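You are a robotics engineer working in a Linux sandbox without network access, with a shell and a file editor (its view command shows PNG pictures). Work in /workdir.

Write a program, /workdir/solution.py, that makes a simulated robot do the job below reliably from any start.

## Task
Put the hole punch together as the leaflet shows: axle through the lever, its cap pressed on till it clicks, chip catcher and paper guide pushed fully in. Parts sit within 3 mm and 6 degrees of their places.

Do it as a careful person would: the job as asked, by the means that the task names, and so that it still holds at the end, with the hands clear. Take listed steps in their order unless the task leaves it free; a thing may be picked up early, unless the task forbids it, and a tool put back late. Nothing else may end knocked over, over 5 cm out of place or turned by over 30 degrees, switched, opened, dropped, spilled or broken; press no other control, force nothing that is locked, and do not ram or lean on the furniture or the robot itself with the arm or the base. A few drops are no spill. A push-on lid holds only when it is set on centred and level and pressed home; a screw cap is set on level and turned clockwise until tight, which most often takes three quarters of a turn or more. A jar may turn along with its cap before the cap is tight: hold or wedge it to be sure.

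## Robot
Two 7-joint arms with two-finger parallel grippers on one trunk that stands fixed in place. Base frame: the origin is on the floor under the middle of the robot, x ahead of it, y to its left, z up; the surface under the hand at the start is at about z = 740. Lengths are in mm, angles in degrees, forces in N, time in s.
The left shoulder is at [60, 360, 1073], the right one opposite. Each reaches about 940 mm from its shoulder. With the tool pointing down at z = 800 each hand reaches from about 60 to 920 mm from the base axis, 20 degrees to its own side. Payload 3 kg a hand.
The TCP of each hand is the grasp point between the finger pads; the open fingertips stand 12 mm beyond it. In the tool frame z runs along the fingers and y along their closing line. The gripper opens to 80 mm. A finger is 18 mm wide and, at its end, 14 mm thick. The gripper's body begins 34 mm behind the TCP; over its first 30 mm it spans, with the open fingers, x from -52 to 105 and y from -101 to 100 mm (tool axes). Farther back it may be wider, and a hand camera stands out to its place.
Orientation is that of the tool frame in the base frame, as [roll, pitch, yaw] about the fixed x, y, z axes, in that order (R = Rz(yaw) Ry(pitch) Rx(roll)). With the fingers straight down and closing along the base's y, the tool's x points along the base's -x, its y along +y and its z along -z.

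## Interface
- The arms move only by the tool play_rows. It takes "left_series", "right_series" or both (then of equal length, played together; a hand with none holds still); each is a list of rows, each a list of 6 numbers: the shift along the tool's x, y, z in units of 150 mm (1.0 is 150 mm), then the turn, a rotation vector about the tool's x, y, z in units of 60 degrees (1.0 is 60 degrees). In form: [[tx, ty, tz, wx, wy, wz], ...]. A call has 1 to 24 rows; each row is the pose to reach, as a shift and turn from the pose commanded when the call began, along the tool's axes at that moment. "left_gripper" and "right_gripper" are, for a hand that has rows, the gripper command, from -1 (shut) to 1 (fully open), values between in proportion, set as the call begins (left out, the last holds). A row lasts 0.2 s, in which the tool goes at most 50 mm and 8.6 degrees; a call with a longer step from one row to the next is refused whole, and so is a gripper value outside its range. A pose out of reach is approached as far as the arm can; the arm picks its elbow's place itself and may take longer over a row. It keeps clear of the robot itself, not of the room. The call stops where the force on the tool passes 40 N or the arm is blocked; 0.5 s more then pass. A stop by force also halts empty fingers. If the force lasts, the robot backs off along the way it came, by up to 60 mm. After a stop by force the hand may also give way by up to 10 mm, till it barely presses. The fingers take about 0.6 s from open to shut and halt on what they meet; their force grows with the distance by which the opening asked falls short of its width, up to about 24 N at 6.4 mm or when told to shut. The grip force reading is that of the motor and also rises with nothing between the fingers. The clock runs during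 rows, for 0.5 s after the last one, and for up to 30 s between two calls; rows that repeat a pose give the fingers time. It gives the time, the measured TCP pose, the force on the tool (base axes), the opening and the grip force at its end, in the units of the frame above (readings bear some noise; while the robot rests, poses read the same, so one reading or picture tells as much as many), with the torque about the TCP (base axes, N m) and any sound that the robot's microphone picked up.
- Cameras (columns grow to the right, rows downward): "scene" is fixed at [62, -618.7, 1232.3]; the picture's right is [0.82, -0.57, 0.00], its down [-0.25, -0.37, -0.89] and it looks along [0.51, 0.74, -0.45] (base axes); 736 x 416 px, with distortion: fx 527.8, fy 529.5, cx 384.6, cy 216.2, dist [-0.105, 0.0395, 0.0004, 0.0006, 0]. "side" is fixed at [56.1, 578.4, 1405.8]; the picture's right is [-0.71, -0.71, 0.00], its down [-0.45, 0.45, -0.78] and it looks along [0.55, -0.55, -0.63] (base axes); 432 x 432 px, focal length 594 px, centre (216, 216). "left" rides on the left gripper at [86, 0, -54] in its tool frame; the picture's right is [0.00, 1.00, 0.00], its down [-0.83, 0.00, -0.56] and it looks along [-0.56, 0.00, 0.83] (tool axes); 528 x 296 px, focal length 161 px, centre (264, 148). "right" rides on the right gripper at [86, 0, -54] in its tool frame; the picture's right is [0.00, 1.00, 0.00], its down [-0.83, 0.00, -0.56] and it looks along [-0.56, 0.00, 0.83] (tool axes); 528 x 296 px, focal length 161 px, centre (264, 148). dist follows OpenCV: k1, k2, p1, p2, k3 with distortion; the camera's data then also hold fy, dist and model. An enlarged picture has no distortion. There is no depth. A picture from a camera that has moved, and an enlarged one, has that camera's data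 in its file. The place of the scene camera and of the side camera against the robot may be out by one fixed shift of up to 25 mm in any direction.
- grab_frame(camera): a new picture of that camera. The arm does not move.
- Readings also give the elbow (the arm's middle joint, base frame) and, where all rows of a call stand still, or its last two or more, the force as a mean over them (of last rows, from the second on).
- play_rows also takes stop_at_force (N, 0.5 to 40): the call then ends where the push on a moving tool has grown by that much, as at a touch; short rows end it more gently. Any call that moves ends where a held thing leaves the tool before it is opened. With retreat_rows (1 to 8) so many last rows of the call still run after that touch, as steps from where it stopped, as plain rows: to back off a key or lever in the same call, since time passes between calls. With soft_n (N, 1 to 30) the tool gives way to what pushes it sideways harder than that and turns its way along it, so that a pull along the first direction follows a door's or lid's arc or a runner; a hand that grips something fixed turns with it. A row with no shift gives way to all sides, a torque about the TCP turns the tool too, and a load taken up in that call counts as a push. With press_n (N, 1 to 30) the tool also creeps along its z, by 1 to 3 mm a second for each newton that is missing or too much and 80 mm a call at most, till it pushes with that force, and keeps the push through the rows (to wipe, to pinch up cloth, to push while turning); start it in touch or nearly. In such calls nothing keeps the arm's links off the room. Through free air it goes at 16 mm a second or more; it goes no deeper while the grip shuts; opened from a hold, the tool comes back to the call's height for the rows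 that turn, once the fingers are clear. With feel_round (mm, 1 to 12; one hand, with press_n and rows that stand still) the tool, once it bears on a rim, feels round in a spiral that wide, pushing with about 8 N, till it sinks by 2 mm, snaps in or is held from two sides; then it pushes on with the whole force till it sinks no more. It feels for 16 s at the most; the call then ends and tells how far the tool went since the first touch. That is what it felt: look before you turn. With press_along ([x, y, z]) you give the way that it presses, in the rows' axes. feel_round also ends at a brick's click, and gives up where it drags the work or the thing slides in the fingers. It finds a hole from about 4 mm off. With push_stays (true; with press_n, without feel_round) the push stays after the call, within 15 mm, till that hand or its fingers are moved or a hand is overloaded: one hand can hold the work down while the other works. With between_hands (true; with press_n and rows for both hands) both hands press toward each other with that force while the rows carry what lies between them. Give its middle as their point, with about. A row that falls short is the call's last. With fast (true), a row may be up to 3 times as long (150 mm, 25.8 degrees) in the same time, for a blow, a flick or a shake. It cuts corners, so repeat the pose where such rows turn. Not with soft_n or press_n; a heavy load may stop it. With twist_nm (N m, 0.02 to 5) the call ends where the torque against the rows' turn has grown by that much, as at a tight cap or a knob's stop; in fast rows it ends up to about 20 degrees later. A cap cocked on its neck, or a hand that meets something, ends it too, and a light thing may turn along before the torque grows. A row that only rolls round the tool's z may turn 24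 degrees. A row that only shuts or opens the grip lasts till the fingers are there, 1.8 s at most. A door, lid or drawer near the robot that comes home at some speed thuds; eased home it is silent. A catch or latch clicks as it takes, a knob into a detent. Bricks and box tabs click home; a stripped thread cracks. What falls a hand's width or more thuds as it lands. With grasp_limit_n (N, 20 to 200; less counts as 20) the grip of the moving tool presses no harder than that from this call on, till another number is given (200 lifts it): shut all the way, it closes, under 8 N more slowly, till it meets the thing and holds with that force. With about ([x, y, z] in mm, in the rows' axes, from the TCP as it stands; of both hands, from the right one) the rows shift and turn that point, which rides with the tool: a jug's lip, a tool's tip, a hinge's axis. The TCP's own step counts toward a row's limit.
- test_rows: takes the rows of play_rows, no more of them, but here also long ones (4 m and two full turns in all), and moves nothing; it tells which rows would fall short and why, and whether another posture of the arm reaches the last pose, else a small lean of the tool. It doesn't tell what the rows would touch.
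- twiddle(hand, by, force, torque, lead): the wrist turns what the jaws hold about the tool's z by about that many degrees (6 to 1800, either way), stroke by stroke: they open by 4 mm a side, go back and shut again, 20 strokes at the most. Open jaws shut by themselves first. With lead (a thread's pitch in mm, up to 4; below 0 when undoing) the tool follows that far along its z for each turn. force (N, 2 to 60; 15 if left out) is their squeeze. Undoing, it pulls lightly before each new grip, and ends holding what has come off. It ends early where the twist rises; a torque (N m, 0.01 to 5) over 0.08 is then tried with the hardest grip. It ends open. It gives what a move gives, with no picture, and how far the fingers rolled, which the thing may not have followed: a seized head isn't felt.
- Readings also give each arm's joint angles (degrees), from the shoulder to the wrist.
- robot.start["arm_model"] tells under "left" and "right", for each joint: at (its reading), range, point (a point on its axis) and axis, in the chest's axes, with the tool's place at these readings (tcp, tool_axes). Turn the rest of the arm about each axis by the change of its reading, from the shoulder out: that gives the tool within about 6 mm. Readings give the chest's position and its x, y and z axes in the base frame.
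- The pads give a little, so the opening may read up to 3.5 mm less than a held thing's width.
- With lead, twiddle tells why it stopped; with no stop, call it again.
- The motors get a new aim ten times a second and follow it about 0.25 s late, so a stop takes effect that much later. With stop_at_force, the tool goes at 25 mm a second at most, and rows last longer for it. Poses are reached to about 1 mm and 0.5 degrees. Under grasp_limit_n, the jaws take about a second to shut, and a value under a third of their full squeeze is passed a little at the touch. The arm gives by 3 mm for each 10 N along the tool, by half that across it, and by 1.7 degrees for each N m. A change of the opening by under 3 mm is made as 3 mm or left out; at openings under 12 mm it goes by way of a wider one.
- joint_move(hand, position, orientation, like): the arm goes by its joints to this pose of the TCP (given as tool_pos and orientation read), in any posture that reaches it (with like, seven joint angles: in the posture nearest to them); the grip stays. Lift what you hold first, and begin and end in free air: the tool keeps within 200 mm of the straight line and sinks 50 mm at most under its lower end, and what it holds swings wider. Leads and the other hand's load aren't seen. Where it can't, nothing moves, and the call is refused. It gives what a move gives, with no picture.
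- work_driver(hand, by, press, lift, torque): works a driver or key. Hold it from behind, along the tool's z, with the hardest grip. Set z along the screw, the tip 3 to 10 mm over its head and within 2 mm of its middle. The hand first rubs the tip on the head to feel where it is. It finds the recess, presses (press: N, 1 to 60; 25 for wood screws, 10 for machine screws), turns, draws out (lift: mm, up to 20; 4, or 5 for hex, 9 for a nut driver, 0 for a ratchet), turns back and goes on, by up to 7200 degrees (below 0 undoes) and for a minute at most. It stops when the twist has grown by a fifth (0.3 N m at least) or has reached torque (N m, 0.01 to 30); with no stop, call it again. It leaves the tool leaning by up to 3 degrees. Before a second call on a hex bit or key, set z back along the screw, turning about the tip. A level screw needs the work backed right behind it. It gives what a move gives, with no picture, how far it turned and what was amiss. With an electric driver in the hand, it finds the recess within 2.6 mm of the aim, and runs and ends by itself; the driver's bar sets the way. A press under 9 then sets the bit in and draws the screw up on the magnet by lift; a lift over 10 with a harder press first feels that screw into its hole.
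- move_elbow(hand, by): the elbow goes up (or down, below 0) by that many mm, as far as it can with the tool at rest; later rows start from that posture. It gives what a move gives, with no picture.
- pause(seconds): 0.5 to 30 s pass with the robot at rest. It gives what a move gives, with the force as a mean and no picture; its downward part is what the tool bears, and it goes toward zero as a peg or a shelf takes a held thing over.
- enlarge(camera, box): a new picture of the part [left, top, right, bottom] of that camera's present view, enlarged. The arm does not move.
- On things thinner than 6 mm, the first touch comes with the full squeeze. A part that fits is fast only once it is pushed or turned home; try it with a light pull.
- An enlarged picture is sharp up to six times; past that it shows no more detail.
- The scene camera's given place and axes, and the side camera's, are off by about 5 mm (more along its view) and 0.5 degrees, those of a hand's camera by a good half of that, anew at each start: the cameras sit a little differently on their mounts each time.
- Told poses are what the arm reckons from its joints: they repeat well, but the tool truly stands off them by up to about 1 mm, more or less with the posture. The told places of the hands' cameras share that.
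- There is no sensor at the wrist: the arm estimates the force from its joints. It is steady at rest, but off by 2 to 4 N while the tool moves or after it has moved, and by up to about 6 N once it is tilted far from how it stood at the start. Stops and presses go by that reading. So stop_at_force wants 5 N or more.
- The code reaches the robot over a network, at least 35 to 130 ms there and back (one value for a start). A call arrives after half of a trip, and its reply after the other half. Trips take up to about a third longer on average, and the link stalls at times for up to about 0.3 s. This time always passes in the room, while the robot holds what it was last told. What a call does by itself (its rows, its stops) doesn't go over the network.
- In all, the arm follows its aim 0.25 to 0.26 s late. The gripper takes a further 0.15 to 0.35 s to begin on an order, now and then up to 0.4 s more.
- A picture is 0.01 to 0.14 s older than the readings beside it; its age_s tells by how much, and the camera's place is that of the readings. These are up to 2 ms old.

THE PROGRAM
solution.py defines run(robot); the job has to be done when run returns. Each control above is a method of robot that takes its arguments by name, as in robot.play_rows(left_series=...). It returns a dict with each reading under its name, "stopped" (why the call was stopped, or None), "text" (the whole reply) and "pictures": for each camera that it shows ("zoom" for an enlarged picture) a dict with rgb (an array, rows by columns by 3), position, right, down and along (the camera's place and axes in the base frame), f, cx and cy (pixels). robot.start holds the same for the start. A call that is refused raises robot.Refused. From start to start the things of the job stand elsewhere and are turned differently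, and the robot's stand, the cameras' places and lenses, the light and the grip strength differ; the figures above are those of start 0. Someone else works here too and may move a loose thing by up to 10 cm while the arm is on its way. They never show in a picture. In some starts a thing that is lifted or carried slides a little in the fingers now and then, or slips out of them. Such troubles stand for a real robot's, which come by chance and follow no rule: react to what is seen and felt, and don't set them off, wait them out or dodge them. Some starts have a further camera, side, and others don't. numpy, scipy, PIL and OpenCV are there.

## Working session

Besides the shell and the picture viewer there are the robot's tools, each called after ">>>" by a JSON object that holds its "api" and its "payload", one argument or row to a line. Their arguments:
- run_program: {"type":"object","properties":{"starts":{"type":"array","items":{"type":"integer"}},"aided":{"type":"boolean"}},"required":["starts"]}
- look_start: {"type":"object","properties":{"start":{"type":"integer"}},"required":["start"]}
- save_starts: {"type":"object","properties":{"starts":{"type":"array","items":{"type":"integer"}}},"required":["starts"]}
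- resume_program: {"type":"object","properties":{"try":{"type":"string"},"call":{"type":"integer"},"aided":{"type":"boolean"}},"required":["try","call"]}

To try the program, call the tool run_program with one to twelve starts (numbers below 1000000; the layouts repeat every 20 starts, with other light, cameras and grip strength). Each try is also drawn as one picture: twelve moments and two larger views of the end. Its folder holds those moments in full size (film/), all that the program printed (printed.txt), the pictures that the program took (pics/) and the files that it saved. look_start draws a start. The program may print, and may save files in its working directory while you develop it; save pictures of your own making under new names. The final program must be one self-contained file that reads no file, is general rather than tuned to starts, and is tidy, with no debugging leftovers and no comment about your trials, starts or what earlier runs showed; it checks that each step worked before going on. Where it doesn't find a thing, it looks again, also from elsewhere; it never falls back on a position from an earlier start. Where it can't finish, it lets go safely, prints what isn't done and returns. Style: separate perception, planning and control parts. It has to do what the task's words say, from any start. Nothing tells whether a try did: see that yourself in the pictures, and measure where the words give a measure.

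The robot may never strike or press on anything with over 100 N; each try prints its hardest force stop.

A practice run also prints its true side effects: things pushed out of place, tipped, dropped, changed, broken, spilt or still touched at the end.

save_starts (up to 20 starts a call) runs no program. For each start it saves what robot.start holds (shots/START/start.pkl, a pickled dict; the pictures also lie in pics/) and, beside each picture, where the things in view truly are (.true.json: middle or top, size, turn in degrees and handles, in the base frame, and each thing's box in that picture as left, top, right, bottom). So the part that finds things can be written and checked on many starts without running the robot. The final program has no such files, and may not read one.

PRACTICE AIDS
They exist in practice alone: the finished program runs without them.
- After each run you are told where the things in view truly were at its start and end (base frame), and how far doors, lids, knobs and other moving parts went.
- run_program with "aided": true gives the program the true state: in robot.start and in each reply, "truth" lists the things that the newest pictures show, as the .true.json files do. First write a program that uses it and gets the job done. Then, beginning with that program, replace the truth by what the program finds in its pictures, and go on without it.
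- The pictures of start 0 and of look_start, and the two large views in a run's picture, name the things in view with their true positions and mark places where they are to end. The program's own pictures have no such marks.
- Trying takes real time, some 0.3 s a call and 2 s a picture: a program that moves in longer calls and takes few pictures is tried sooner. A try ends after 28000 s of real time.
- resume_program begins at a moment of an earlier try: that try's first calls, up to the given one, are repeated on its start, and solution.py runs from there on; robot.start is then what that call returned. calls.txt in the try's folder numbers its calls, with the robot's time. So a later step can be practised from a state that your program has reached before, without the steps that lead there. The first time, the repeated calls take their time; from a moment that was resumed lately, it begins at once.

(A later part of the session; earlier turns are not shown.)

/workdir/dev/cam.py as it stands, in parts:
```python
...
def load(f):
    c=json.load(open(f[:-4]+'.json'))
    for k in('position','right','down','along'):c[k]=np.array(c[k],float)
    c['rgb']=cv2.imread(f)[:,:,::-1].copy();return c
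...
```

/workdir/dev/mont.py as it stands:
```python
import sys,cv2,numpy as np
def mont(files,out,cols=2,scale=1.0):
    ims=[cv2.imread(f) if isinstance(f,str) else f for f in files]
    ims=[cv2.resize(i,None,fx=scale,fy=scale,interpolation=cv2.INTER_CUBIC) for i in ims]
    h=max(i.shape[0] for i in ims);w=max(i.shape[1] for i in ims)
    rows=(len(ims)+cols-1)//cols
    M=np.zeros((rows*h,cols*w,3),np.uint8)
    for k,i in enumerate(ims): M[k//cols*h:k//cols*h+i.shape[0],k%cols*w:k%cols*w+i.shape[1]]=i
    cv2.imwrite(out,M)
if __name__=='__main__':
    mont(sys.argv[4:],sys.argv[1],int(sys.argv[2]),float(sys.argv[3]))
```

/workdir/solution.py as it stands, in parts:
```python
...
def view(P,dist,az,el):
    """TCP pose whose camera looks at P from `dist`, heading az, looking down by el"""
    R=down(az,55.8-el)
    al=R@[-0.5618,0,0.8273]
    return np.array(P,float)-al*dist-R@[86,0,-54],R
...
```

View /tmp/m.png

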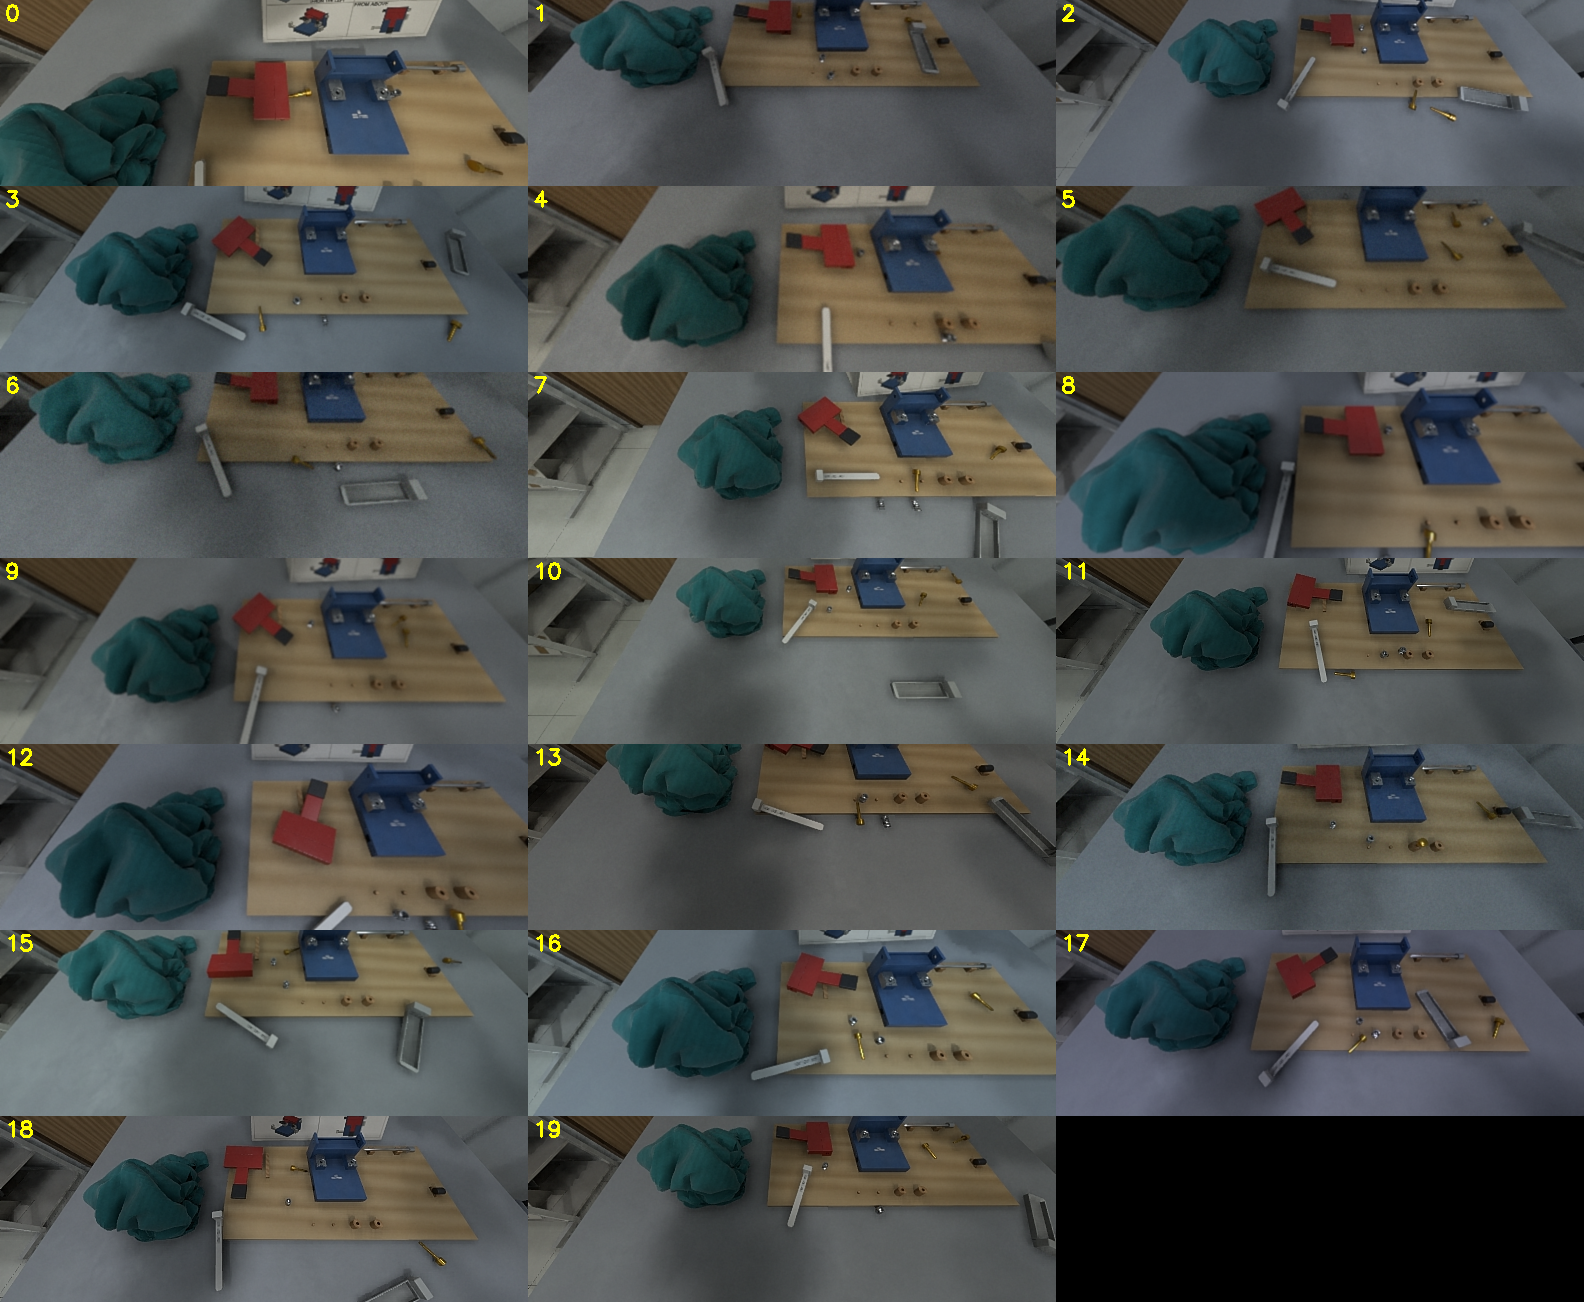

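```bash
mkdir -p /workdir/dev/src && cd /workdir/dev/src; cat > 00_geometry.py <<'E'
"""Assembles a two-hole punch with two arms.

The file has five parts: geometry, shapes, perception, planning and control, followed by the job's steps.
Lengths are in mm and angles in degrees; a pose is a 4 x 4 matrix.
"""
import itertools

import cv2
import numpy as np
from scipy.spatial.transform import Rotation

# ======================================================================================================================
# Geometry
# ======================================================================================================================

X, Y, Z = np.eye(3)


def unit(v):
    v = np.asarray(v, float)
    return v / np.maximum(np.linalg.norm(v, axis=-1, keepdims=True), 1e-12)


def pose(position=(0, 0, 0), rotation=None):
    result = np.eye(4)
    result[:3, 3] = position
    if rotation is not None:
        result[:3, :3] = rotation
    return result


def turn(axis, degrees):
    """The pose that turns about an axis through the origin."""
    return pose(rotation=Rotation.from_rotvec(unit(axis) * degrees, degrees=True).as_matrix())


def nudge(six):
    """The pose given by a shift and a rotation vector."""
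    return pose(six[:3], Rotation.from_rotvec(np.array(six[3:], float), degrees=True).as_matrix())


def rotation_vector(rotation):
    return Rotation.from_matrix(rotation).as_rotvec(degrees=True)


def as_six(transform):
    return np.r_[transform[:3, 3], rotation_vector(transform[:3, :3])]


def inverse(transform):
    rotation = transform[:3, :3].T
    return pose(-rotation @ transform[:3, 3], rotation)


def apply(transform, points):
    return np.asarray(points, float) @ transform[:3, :3].T + transform[:3, 3]


def shifted(transform, shift):
    """The pose moved along the base's axes."""
    return pose(shift) @ transform


def gap(a, b):
    """Distance and angle between two poses."""
    six = as_six(inverse(a) @ b)
    return np.linalg.norm(six[:3]), np.linalg.norm(six[3:])


def angle_between(a, b):
    return np.degrees(np.arccos(np.clip(unit(a) @ unit(b), -1, 1)))


def across(axis):
    """Two unit vectors that make a right-handed frame with the axis."""
    first = unit(np.cross(Z if abs(unit(axis)[2]) < 0.9 else Y, axis))
    return first, np.cross(unit(axis), first)


def along(position, axis):
    """A pose whose z is the given axis."""
    return pose(position, np.column_stack([*across(axis), unit(axis)]))


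def hand_pose(position, yaw=0.0, tilt=0.0):
    """A tool pose: straight down, tilted away from the camera's side, then turned about the vertical."""
    return pose(position) @ turn(Z, yaw) @ turn(Y, 180 - tilt)

E
cat > 10_shapes.py <<'E'

# ======================================================================================================================
# Shapes
# ======================================================================================================================

class Shape:
    """A union of convex solids, with points sampled on its edges (for vision) and on its skin (for clearance)."""

    FACETS = 12

    def __init__(self, spacing=2.5):
        self.spacing = spacing
        self.solids, self.samples, self.skins = [], [], []

    def count(self, length, spacing=None):
        return max(2, int(length / (spacing or self.spacing) + 0.637))

    def line(self, a, b, radii=(0, 0)):
        """A straight edge; with radii, one side of the outline of a round body about that line."""
        a, b = np.array(a, float), np.array(b, float)
        n = self.count(np.linalg.norm(b - a))
        t = (np.arange(n)[:, None] + 0.5) / n
        self.samples.append(np.hstack([a + t * (b - a), np.tile(unit(b - a), (n, 1)),
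                                       radii[0] + t * (radii[1] - radii[0])]))

    def outline(self, corners):
        for a, b in zip(corners, np.roll(corners, 1, axis=0)):
            self.line(a, b)

    def circle(self, centre, axis, radius):
        u, v = across(axis)
        n = max(16, self.count(2 * np.pi * radius))
        t = np.arange(n)[:, None] * 2 * np.pi / n
        self.samples.append(np.hstack([centre + radius * (np.cos(t) * u + np.sin(t) * v),
                                       np.cos(t) * v - np.sin(t) * u, np.zeros((n, 1))]))

    def loft(self, near, far, edges=True):
        """The convex solid between two polygons with equally many corners."""
        near, far = np.array(near, float), np.array(far, float)
        near_next, far_next = np.roll(near, 1, axis=0), np.roll(far, 1, axis=0)
        normals = np.vstack([np.cross(far_next - near, far - near_next),
                             np.cross(near[1] - near[0], near[2] - near[1]), np.cross(far[1] - far[0], far[2] - far[1])])
        anchors = np.vstack([near, near[0], far[0]])
        middle = (near.mean(axis=0) + far.mean(axis=0)) / 2
        normals = unit(normals) * np.sign(np.sum(normals * (anchors - middle), axis=1))[:, None]
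        planes = np.column_stack([normals, -np.sum(normals * anchors, axis=1)])
        self.solids.append(planes[np.arange(self.FACETS + 2) % len(planes)])
        self.skins.append((near, far))
        if edges:
            self.outline(near)
            self.outline(far)
            for a, b in zip(near, far):
                self.line(a, b)

    def box(self, x, y, z, edges=True):
        rings = [[(x[0], y[0], h), (x[1], y[0], h), (x[1], y[1], h), (x[0], y[1], h)] for h in z]
        self.loft(*rings, edges)

    def round(self, a, b, radius, end_radius=None, rims=(True, True), edges=True):
        """A cylinder or cone from a to b."""
        a, b = np.array(a, float), np.array(b, float)
        radii = np.array([radius, end_radius or radius])
        u, v = across(b - a)
        t = np.arange(self.FACETS)[:, None] * 2 * np.pi / self.FACETS
        ring = np.cos(t) * u + np.sin(t) * v
        self.loft(a + radii[0] * ring, b + radii[1] * ring, edges=False)
        if edges:
            self.line(a, b, radii)
            self.line(a, b, -radii)
            for centre, r, wanted in zip((a, b), radii, rims):
                if wanted:
                    self.circle(centre, b - a, r)

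    def finish(self, seams=False):
        """Packs the shape into arrays; edges where two solids join flush are left out unless seams show."""
        self.planes = np.array(self.solids).reshape(-1, self.FACETS + 2, 4)
        samples = np.vstack(self.samples) if self.samples else np.zeros((0, 7))
        if len(samples) and self.solids and not seams:
            u = unit(np.cross(samples[:, 3:6], (0.31, 0.17, 0.93)))
            v = np.cross(samples[:, 3:6], u)
            turns = np.arange(24) * np.pi / 12
            inside = sum(self.distance(samples[:, :3] + 0.4 * (np.cos(t) * u + np.sin(t) * v)) < 1e-3 for t in turns)
            samples = samples[((inside != 12) & (inside < 24)) | self.drawn(samples)]
        self.points, self.tangents, self.radii = samples[:, :3], samples[:, 3:6], samples[:, 6]
        return self
E
```

```text
(no output)
```

```bash
cd /workdir/dev/src; python3 - <<'E'
s=open('10_shapes.py').read()
s=s.replace("self.solids, self.samples, self.skins = [], [], []","self.solids, self.rings, self.samples, self.creases = [], [], [], []")
s=s.replace("""        self.skins.append((near, far))
        if edges:
            self.outline(near)
            self.outline(far)
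            for a, b in zip(near, far):
                self.line(a, b)
""","""        self.rings.append((near, far))
        if edges:
            first = len(self.samples)
            self.outline(near)
            self.outline(far)
            for a, b in zip(near, far):
                self.line(a, b)
            self.creases += self.samples[first:]
            del self.samples[first:]
""")
s=s[:s.index("    def finish(")]+'''    def finish(self):
        """Packs the shape into arrays; edges where two solids join flush are left out."""
        self.planes = np.array(self.solids).reshape(-1, self.FACETS + 2, 4)
        samples = [np.zeros((0, 7))] + self.samples
        if self.creases:
            creases = np.vstack(self.creases)
            u = unit(np.cross(creases[:, 3:6], (0.31, 0.17, 0.93)))
            v = np.cross(creases[:, 3:6], u)
            turns = np.arange(24) * np.pi / 12
            inside = sum(self.distance(creases[:, :3] + 0.4 * (np.cos(t) * u + np.sin(t) * v)) < 1e-3 for t in turns)
            samples.append(creases[(inside != 12) & (inside < 24)])
        samples = np.vstack(samples)
        self.points, self.tangents, self.radii = samples[:, :3], samples[:, 3:6], samples[:, 6]
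        return self

    def distance(self, points):
        """A lower bound of each point's distance from the shape, below zero inside it."""
        return (self.planes[..., :3] @ points.T + self.planes[..., 3:]).max(axis=1).min(axis=0)

    def hides(self, points, eye):
        """Whether the shape lies between each point and the eye."""
        if not len(self.planes):
            return np.zeros(len(points), bool)
        start = self.planes[..., :3] @ points.T + self.planes[..., 3:] + 0.25
        rate = self.planes[..., :3] @ (eye - points).T
        crossing = -start / np.where(np.abs(rate) < 1e-9, 1e-9, rate)
        enter = np.where(rate <= -1e-9, crossing, 0).max(axis=1)
        leave = np.where(rate > -1e-9, crossing, 1).min(axis=1)
        return (np.maximum(enter, 0) < np.minimum(leave, 1)).any(axis=0)

    def edge_points(self, eye, chosen=slice(None)):
        """The edge samples as they appear from the eye: those on round bodies move out to the outline."""
        points, tangents, radii = self.points[chosen], self.tangents[chosen], self.radii[chosen, None]
        offset = eye - points
        offset -= tangents * np.sum(offset * tangents, axis=1, keepdims=True)
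        cosine = np.minimum(np.abs(radii) / np.maximum(np.linalg.norm(offset, axis=1, keepdims=True), 1e-6), 1)
        toward = unit(offset)
        return points + np.abs(radii) * cosine * toward + radii * np.sqrt(1 - cosine ** 2) * np.cross(tangents, toward)

    def skin(self, spacing=4.0):
        """Points spread over the surface."""
        patches = []
        for near, far in self.rings:
            for i in range(len(near)):
                patches.append((near[i - 1], near[i], far[i - 1], far[i]))
                patches += [(ring[i - 1], ring[i], ring.mean(axis=0), ring.mean(axis=0)) for ring in (near, far)]
        points = []
        for a, b, c, d in patches:
            s = np.linspace(0, 1, self.count(max(np.linalg.norm(b - a), np.linalg.norm(d - c)), spacing) + 1)
            t = np.linspace(0, 1, self.count(max(np.linalg.norm(c - a), np.linalg.norm(d - b)), spacing) + 1)
            s, t = (m.reshape(-1, 1) for m in np.meshgrid(s, t))
            points.append((1 - t) * (a + s * (b - a)) + t * (c + s * (d - c)))
        points = np.vstack([np.vstack(ring) for ring in self.rings] + points)
        return points[np.unique(np.round(points / (0.7 * spacing)), axis=0, return_index=True)[1]]

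'''
open('10_shapes.py','w').write(s)
E
cat > 20_edges.py <<'E'

# ======================================================================================================================
# Perception: pictures and the fitting of shapes to their edges
# ======================================================================================================================

class View:
    """A picture, its camera, and the shapes that are known to stand in its way."""

    def __init__(self, picture, hand=None):
        self.hand = hand
        self.rgb = np.asarray(picture["rgb"])
        axes = np.column_stack([picture["right"], picture["down"], picture["along"]])
        self.told = pose(picture["position"], Rotation.from_matrix(axes).as_matrix())
        self.camera = self.told
        self.focal = picture["f"]
        self.centre = np.array([picture["cx"], picture["cy"]]) - 0.5
        self.size = np.array(self.rgb.shape[1::-1])
        self.blockers = []
        tones = np.sqrt(self.rgb.astype(np.float32) + 8) * 16
        self.smooth = cv2.GaussianBlur(tones, (0, 0), 0.8)
        slope = np.linalg.norm(cv2.blur(self.smooth[:, 2:] - self.smooth[:, :-2], (1, 5)), axis=2) / 2
        self.noise = max(float(np.percentile(slope, 40)), 0.3)

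    def pixels(self, local):
        return self.centre + self.focal * local[..., :2] / np.maximum(local[..., 2:], 1e-3)

    def project(self, points):
        return self.pixels(apply(inverse(self.camera), points))

    def holds(self, pixels, border=3):
        return np.all((pixels >= border) & (pixels <= self.size - 1 - border), axis=-1)

    def rays(self, pixels):
        flat = (np.asarray(pixels, float) - self.centre) / self.focal
        return unit(np.concatenate([flat, np.ones_like(flat[..., :1])], axis=-1) @ self.camera[:3, :3].T)

    def on_level(self, pixels, height):
        """Where the pixels' rays meet a horizontal plane."""
        rays, eye = self.rays(pixels), self.camera[:3, 3]
        return eye + rays * (height - eye[2]) / np.minimum(rays[..., 2:], -1e-3)

    def blocked(self, points):
        hidden = np.zeros(len(points), bool)
        for shape, place in self.blockers:
            back = inverse(place)
            hidden |= shape.hides(apply(back, points), apply(back, self.camera[:3, 3]))
        return hidden

    def edges_near(self, pixels, normals, reach):
        """Offsets and strengths (0 to 1) of the edges that cross each normal within so many pixels."""
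        steps = np.arange(-reach - 2, reach + 3)
        sideways = normals[:, ::-1] * (1, -1)
        lines = pixels[:, None] + normals[:, None] * steps[:, None]
        profile = sum(cv2.remap(self.smooth, (lines + k * sideways[:, None]).astype(np.float32), None,
                                cv2.INTER_LINEAR, borderMode=cv2.BORDER_REPLICATE) for k in (-2.4, -1.2, 0, 1.2, 2.4))
        slope = np.linalg.norm(profile[:, 2:] - profile[:, :-2], axis=2) / 10
        before, here, after = slope[:, :-2], slope[:, 1:-1], slope[:, 2:]
        peak = (here >= before) & (here > after)
        offsets = steps[2:-2] + np.where(peak, 0.5 * (before - after) / np.minimum(before - 2 * here + after, -1e-6), 0)
        contrast = np.maximum(here / self.noise - 1.8, 0)
        return offsets, peak * contrast / (contrast + 3)


class Sighting:
    """The edge samples of a shape that a view shows, each matched with an edge of the picture."""

    def __init__(self, view, shape, relative, reach):
        """`relative` is the shape's pose in the camera's frame."""
        self.view = view
        eye = inverse(relative)[:3, 3]
        points = shape.edge_points(eye)
        local = apply(relative, points)
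        pixels = view.pixels(local)
        tangents = (view.pixels(local + 0.01 * shape.tangents @ relative[:3, :3].T) - pixels) / 0.01
        length = np.linalg.norm(tangents, axis=1) * local[:, 2] / view.focal
        chosen = np.flatnonzero(view.holds(pixels) & (local[:, 2] > 20) & (length > 0.25))
        chosen = chosen[~shape.hides(points[chosen], eye)]
        self.chosen = chosen[~view.blocked(apply(view.camera, local[chosen]))]
        self.pixels = pixels[self.chosen]
        self.normals = unit(tangents[self.chosen, ::-1] * (1, -1))
        self.offsets = self.strengths = np.zeros(0)
        if len(self.chosen):
            offsets, strengths = view.edges_near(self.pixels, self.normals, int(np.ceil(reach)))
            best = np.argmax(strengths * np.exp(-0.5 * (offsets / (0.6 * reach)) ** 2), axis=1)[:, None]
            self.offsets = np.take_along_axis(offsets, best, 1)[:, 0]
            self.strengths = np.take_along_axis(strengths, best, 1)[:, 0]

    def misses(self, shape, relative):
        """How far, in pixels, the samples are from their edges with the shape at this pose."""
        points = shape.edge_points(inverse(relative)[:3, 3], self.chosen)
        moved = self.view.pixels(apply(relative, points)) - self.pixels
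        return np.sum(moved * self.normals, axis=1) - self.offsets

    def support(self, tolerance=1.2):
        return np.sum(np.minimum(self.strengths * 2.5, 1) * np.exp(-0.5 * (self.offsets / tolerance) ** 2))


def fit_edges(arrange, spreads, reaches, start=None):
    """Finds the numbers that lay shapes onto the edges of pictures.

    `arrange(numbers)` lists (view, shape, pose in the camera's frame); `spreads` tell how far from zero each number
    is expected to be; `reaches` are the shrinking search distances in pixels. Also returns the numbers' covariance.
    """
    spreads = np.asarray(spreads, float)
    numbers = np.zeros(len(spreads)) if start is None else np.array(start, float)
    for reach in reaches:
        items = arrange(numbers)
        sightings = [Sighting(*item, reach) for item in items]
        misses = np.concatenate([-s.offsets for s in sightings])
        strengths = np.concatenate([s.strengths for s in sightings])
        columns = []
        for probe in np.eye(len(numbers)) * 0.01:
            moved = [s.misses(new[1], new[2]) if new[1] is not old[1] or np.any(new[2] != old[2]) else -s.offsets
                     for s, old, new in zip(sightings, items, arrange(numbers + probe))]
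            columns.append((np.concatenate(moved) - misses) / 0.01)
        slopes = np.array(columns).T
        step = np.zeros(len(numbers))
        for scale in (0.8, 0.45, 0.3):
            weights = strengths / (1 + ((misses + slopes @ step) / (scale * reach)) ** 2) ** 2 / (0.5 + 0.25 * reach) ** 2
            normal = slopes.T @ (slopes * weights[:, None]) + np.diag(spreads ** -2.0)
            step = -np.linalg.solve(normal, slopes.T @ (weights * misses) + numbers / spreads ** 2)
        numbers = numbers + step
    return numbers, np.linalg.inv(normal)


def agreement(views, shape, place, tolerance=1.2):
    """The share of the shape's visible edges that the pictures bear out, and how many samples are visible."""
    sightings = [Sighting(view, shape, inverse(view.camera) @ place, 3) for view in views]
    seen = sum(len(s.chosen) for s in sightings)
    return sum(s.support(tolerance) for s in sightings) / max(seen, 1), seen

E
cd ..; cat > build.py <<'E'
import sys,glob,os
D=os.path.dirname(os.path.abspath(__file__))
def text(extra=(),skip=()):
    t=''.join(open(f).read() for f in sorted(glob.glob(D+'/src/*.py')) if not any(k in f for k in skip))
    return t+''.join('\n'+open(f).read() for f in extra)
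if __name__=='__main__':
    open(D+'/../solution.py','w').write(text(sys.argv[1:]))
E
cat > lib.py <<'E'
import build,json,glob,pickle
open('/tmp/_sol.py','w').write(build.text())
exec(compile(build.text(),'/tmp/_sol.py','exec'))
from mont import mont
np.set_printoptions(precision=2,suppress=True,linewidth=170)
def loadview(f,hand=None):
    c=json.load(open(f[:-4]+'.json'));c['rgb']=cv2.imread(f)[:,:,::-1].copy()
    return View(c,hand)
def draw(items,scale=2,gain=1.0,reach=3):
    out={}
    for v,sh,rel in items:
        if id(v) not in out: out[id(v)]=cv2.resize(np.clip(v.rgb[:,:,::-1]*gain,0,255).astype(np.uint8),None,fx=scale,fy=scale,interpolation=cv2.INTER_CUBIC)
        s=Sighting(v,sh,rel,reach)
        for p,o,w in zip(s.pixels,s.offsets,s.strengths):
            q=(p+.5)*scale-.5
            cv2.circle(out[id(v)],(int(q[0]*8),int(q[1]*8)),8,(0,255,0) if abs(o)<1.2 and w>0.1 else (255,0,255),-1,cv2.LINE_AA,3)
    return list(out.values())
E
cat > parts_dev.py <<'E'
from lib import *
FD=dict(x0=-75,x1=75,w=61,zb=22,zr=3,cx0=40,cx1=75,cw=55,cz=94,hx=57.5,hz=79,hr=4.8,dx0=4,dy0=28,dy1=52,dz0=25,dz1=45,px=16,py=40,pr=3.5,rr0=8.5,rr1=10.5,rz=48,
 sx0=0,sx1=32,sz0=4,sz1=16,gx0=-51,gx1=-37,gz0=4,gz1=16,wx0=40,wx1=43,wx2=72,wx3=75,wz=72,wz2=72,fz=66)
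def frame(d):
    g=type('o',(),d);s=Shape(3.0)
    s.box((g.x0,g.x1),(-g.w,g.w),(0,g.zb))
    for k in(-1,1):
        s.box((g.cx0,g.cx1),(k*g.cw,k*g.w),(g.zb,g.cz))
        for y in(g.cw,g.w): s.circle((g.hx,k*y,g.hz),Y,g.hr)
        s.box((g.dx0,g.wx0),(k*g.dy0,k*g.dy1),(g.dz0,g.dz1))
        s.circle((g.px,k*g.py,g.dz1),Z,g.pr)
        s.circle((g.px,k*g.py,g.rz),Z,g.rr0);s.circle((g.px,k*g.py,g.rz),Z,g.rr1)
    s.box((g.wx0,g.wx3),(-g.cw,g.cw),(g.zb,g.fz))
    s.box((g.wx0,g.wx1),(-g.cw,g.cw),(g.fz,g.wz))
    s.box((g.wx2,g.wx3),(-g.cw,g.cw),(g.fz,g.wz2))
    s.outline([(g.sx0,-g.w,g.sz0),(g.sx1,-g.w,g.sz0),(g.sx1,-g.w,g.sz1),(g.sx0,-g.w,g.sz1)])
    s.outline([(g.gx0,g.w,g.gz0),(g.gx1,g.w,g.gz0),(g.gx1,g.w,g.gz1),(g.gx0,g.w,g.gz1)])
    return s.finish()
E
cat > t1.py <<'E'
from parts_dev import *
import time
P='/workdir/runs/006_start0/pics/%03d_zoom.png'
vs=[loadview(P%n,'right') for n in(6,11,16,17,18)]+[loadview(P%n,'left') for n in(59,60,61)]+[loadview('/workdir/runs/004_start0/pics/%03d_zoom.png'%n,'left') for n in(3,5,6,9)]
F=frame(FD);FP=pose((630,35,748))
def arr(x):
    return [(v,F,inverse(v.told@nudge(x[:6] if v.hand=='left' else x[6:12]))@FP) for v in vs]
t=time.time()
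x,C=fit_edges(arr,[3,3,3,.3,.3,.3]*2,[20,20,14,10,7,5,3,3])
print(x,time.time()-t)
mont(draw(arr(x),1.25,1.5),'/tmp/m.png',3)
E
python3 t1.py
```

```text
[-0.86  0.23  0.05  0.27  0.24 -0.31  3.34  2.99  2.08  1.03 -0.85  0.19] 0.3991506099700928
```

View /tmp/m.png

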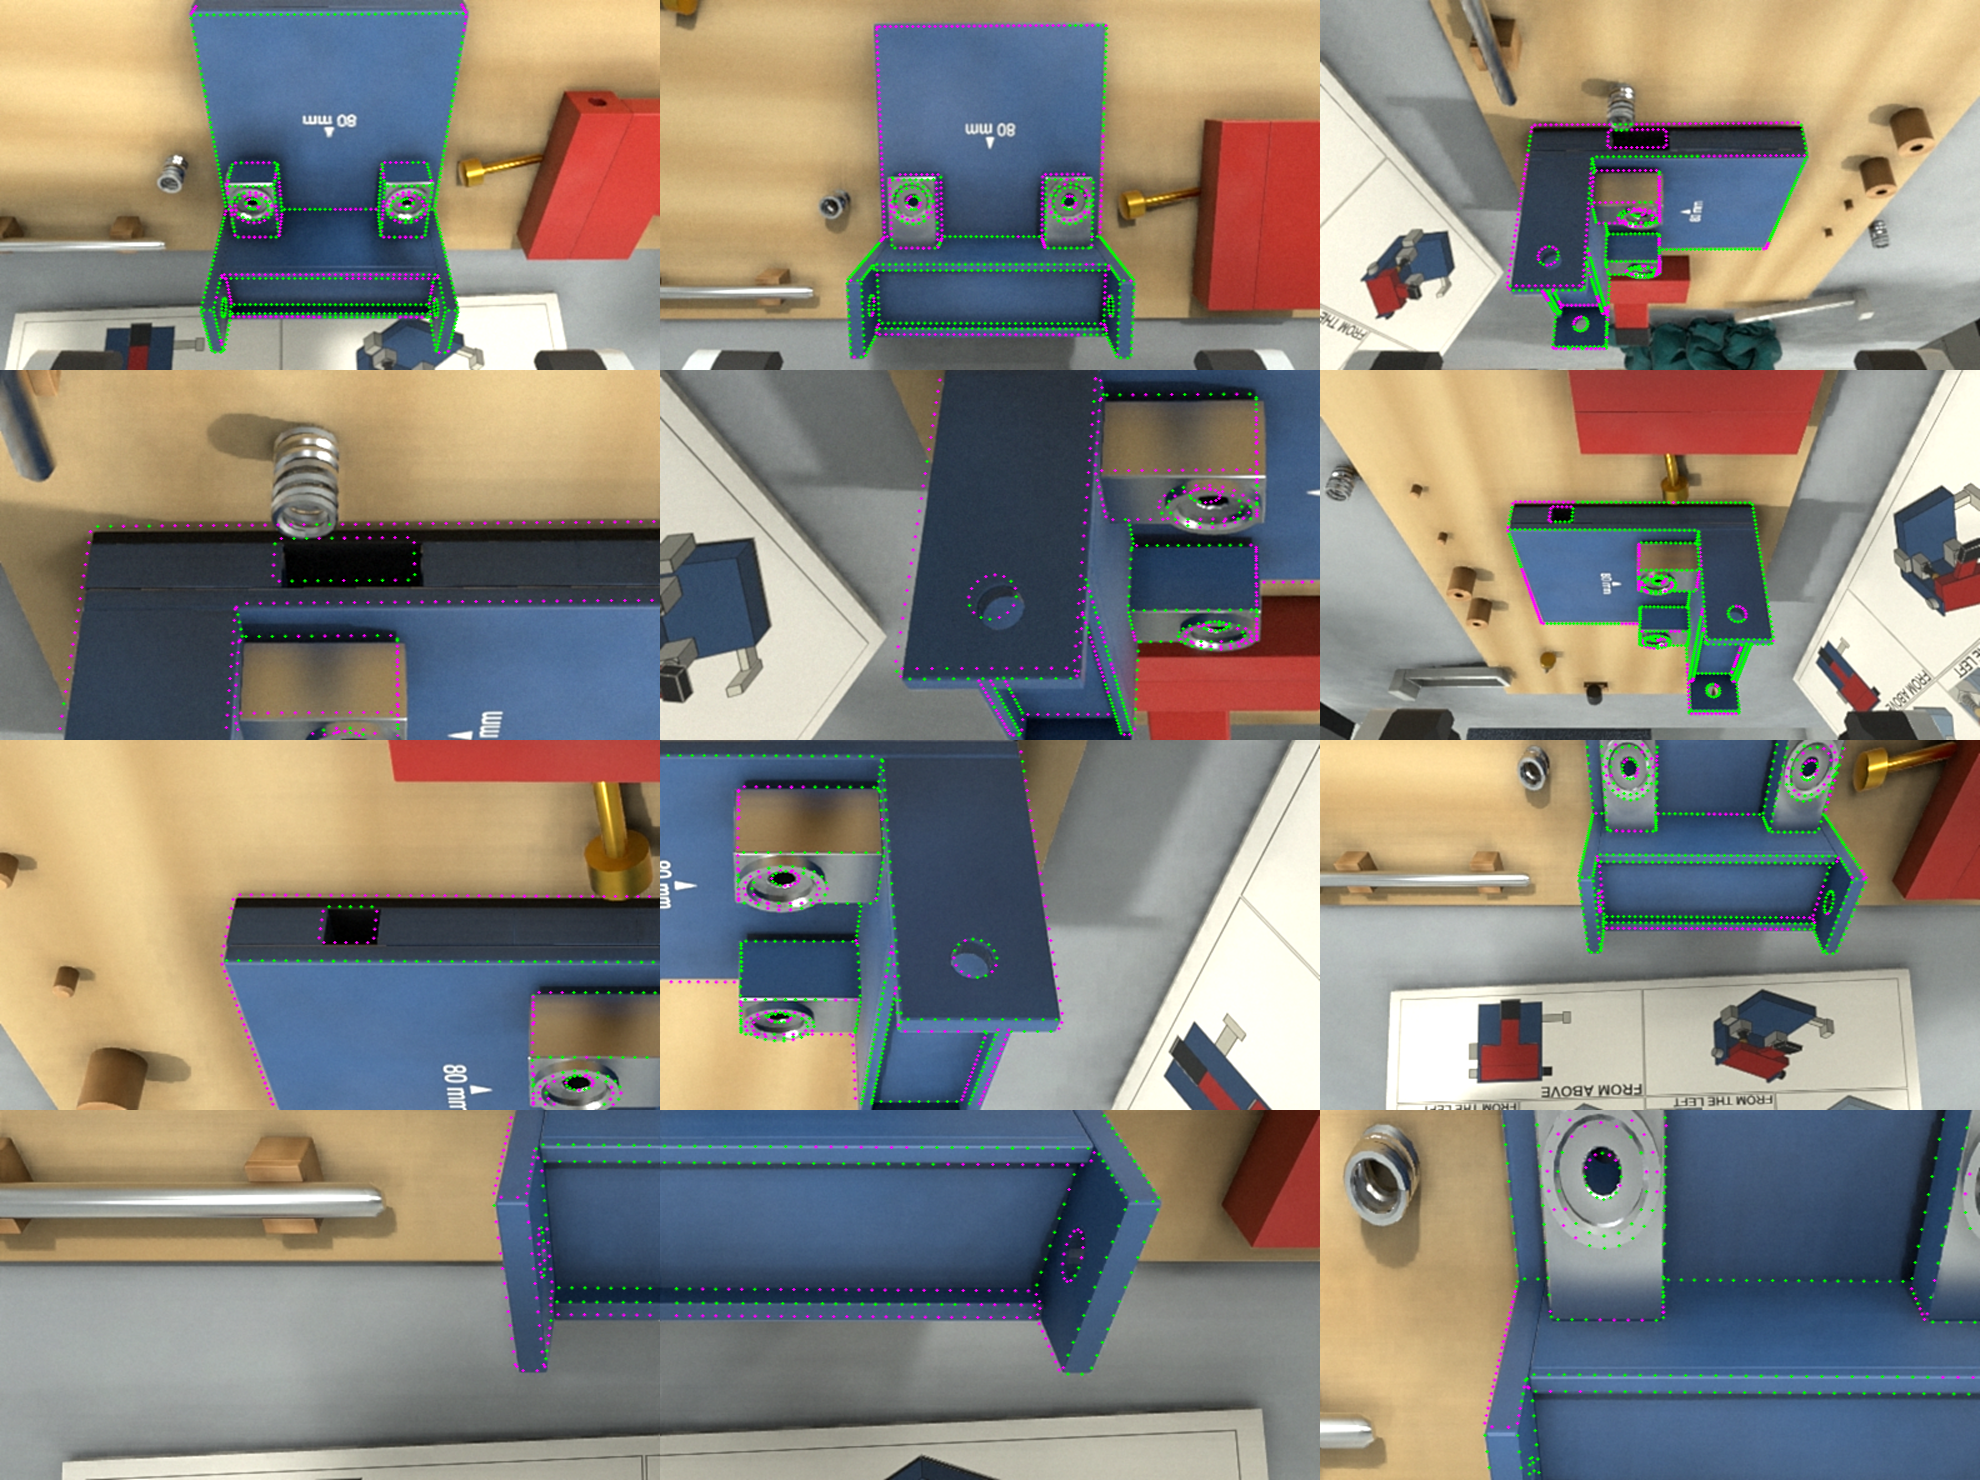

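```bash
cd /workdir/dev; cat > dimfit.py <<'E'
from lib import *
class RShape(Shape):
    rec=None;replay=None
    def count(s,length,spacing=None):
        if RShape.replay is not None: return next(RShape.replay)
        n=Shape.count(s,length,spacing)
        if RShape.rec is not None: RShape.rec.append(n)
        return n
    def finish(s):
        s.planes=np.array(s.solids).reshape(-1,s.FACETS+2,4)
        sam=[np.zeros((0,7))]+s.samples
        if s.creases:
            c=np.vstack(s.creases)
            if RShape.replay is not None: keep=next(RShape.replay)
            else:
                u=unit(np.cross(c[:,3:6],(.31,.17,.93)));v=np.cross(c[:,3:6],u)
                ins=sum(s.distance(c[:,:3]+.4*(np.cos(t)*u+np.sin(t)*v))<1e-3 for t in np.arange(24)*np.pi/12)
                keep=(ins!=12)&(ins<24)
                if RShape.rec is not None:RShape.rec.append(keep)
            sam.append(c[keep])
        sam=np.vstack(sam);s.points,s.tangents,s.radii=sam[:,:3],sam[:,3:6],sam[:,6];return s
def dimfit(builder,D,free,place,spreads,reaches,start=None,sig=2.0):
    """place(x)->list of (view, relative)"""
    RShape.rec=[];RShape.replay=None;builder(D);rec=RShape.rec;RShape.rec=None
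    n=len(spreads);cache={}
    def shape(y):
        k=y.tobytes()
        if k not in cache:
            d=dict(D);d.update({a:D[a]+b for a,b in zip(free,y)})
            RShape.replay=iter(rec);cache[k]=builder(d);RShape.replay=None
        return cache[k]
    def arr(x):
        sh=shape(x[n:]);return [(v,sh,rel) for v,rel in place(x[:n])]
    st=None if start is None else np.r_[start,np.zeros(len(free))]
    x,C=fit_edges(arr,list(spreads)+[sig]*len(free),reaches,st)
    out=dict(D);out.update({a:D[a]+b for a,b in zip(free,x[n:])})
    print(' '.join(f'{a}={out[a]:.2f}({np.sqrt(C[n+i,n+i]):.2f})' for i,a in enumerate(free)))
    return out,x[:n],arr(x)
E
sed -i 's/^from lib import \*/from dimfit import */; s/s=Shape(3.0)/s=RShape(3.0)/' parts_dev.py
cat > t1.py <<'E'
from parts_dev import *
P='/workdir/runs/006_start0/pics/%03d_zoom.png'
vs=[loadview(P%n,'right') for n in(6,11,16,17,18)]+[loadview(P%n,'left') for n in(59,60,61)]+[loadview('/workdir/runs/004_start0/pics/%03d_zoom.png'%n,'left') for n in(3,5,6,9)]
st=[0,1,2,2,2,3,3,3,4,4,4,4]
FP=pose((630,35,748))
def place(x):
    return [(v,inverse(v.told@nudge(x[:6] if v.hand=='left' else x[6:12])@nudge(x[12+6*k:18+6*k]))@FP) for v,k in zip(vs,st)]
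sp=[3,3,3,.3,.3,.3]*2+[1,1,1,.2,.2,.2]*5
D,x,it=dimfit(frame,FD,[],place,sp,[20,14,10,7,5])
free=[k for k in FD if k not in('x0','x1','w','cz','cx1','zr','wx3','cx0')]
for i in range(2):
    D,x,it=dimfit(frame,D,free,place,sp,[7,5,4,3,3],x)
print(x.reshape(-1,6))
mont(draw(it,1.25,1.5)[:9],'/tmp/m.png',3)
E
python3 t1.py
```

```text
zb=21.17(0.06) cw=54.96(0.05) hx=56.96(0.09) hz=79.24(0.11) hr=4.59(0.07) dx0=2.85(0.05) dy0=28.17(0.05) dy1=52.20(0.07) dz0=25.06(0.08) dz1=44.59(0.06) px=14.92(0.05) py=40.14(0.05) pr=3.09(0.06) rr0=9.01(0.05) rr1=11.25(0.05) rz=48.05(0.07) sx0=-0.67(0.20) sx1=30.77(0.24) sz0=4.08(0.16) sz1=15.85(0.14) gx0=-50.30(0.21) gx1=-36.52(0.21) gz0=2.81(0.26) gz1=15.69(0.23) wx0=40.10(0.05) wx1=43.23(0.06) wx2=70.91(0.05) wz=70.71(0.13) wz2=73.58(0.10) fz=67.00(0.11)
zb=21.16(0.06) cw=54.97(0.04) hx=56.97(0.09) hz=79.23(0.11) hr=4.59(0.07) dx0=2.86(0.05) dy0=28.18(0.05) dy1=52.22(0.07) dz0=25.07(0.08) dz1=44.60(0.06) px=14.91(0.05) py=40.15(0.05) pr=3.09(0.06) rr0=9.02(0.05) rr1=11.28(0.05) rz=48.06(0.06) sx0=-0.66(0.20) sx1=30.75(0.26) sz0=4.08(0.16) sz1=15.85(0.14) gx0=-50.29(0.21) gx1=-36.51(0.21) gz0=2.77(0.27) gz1=15.67(0.23) wx0=40.08(0.04) wx1=43.22(0.06) wx2=70.91(0.05) wz=70.77(0.13) wz2=73.62(0.10) fz=67.04(0.11)
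[[-0.16 -1.05 -1.47  0.02 -0.01 -0.06]
 [-0.51 -1.17  3.04  0.15 -0.02  0.16]
 [ 0.06  0.95  1.3   0.07  0.01  0.09]
 [ 0.14  0.35  0.33 -0.03  0.12  0.02]
 [-0.26 -1.43 -1.29  0.03 -0.14 -0.04]
 [ 0.62 -0.68 -0.61 -0.03 -0.02 -0.04]
 [-0.64  0.56  0.45  0.04  0.02  0.02]]
```

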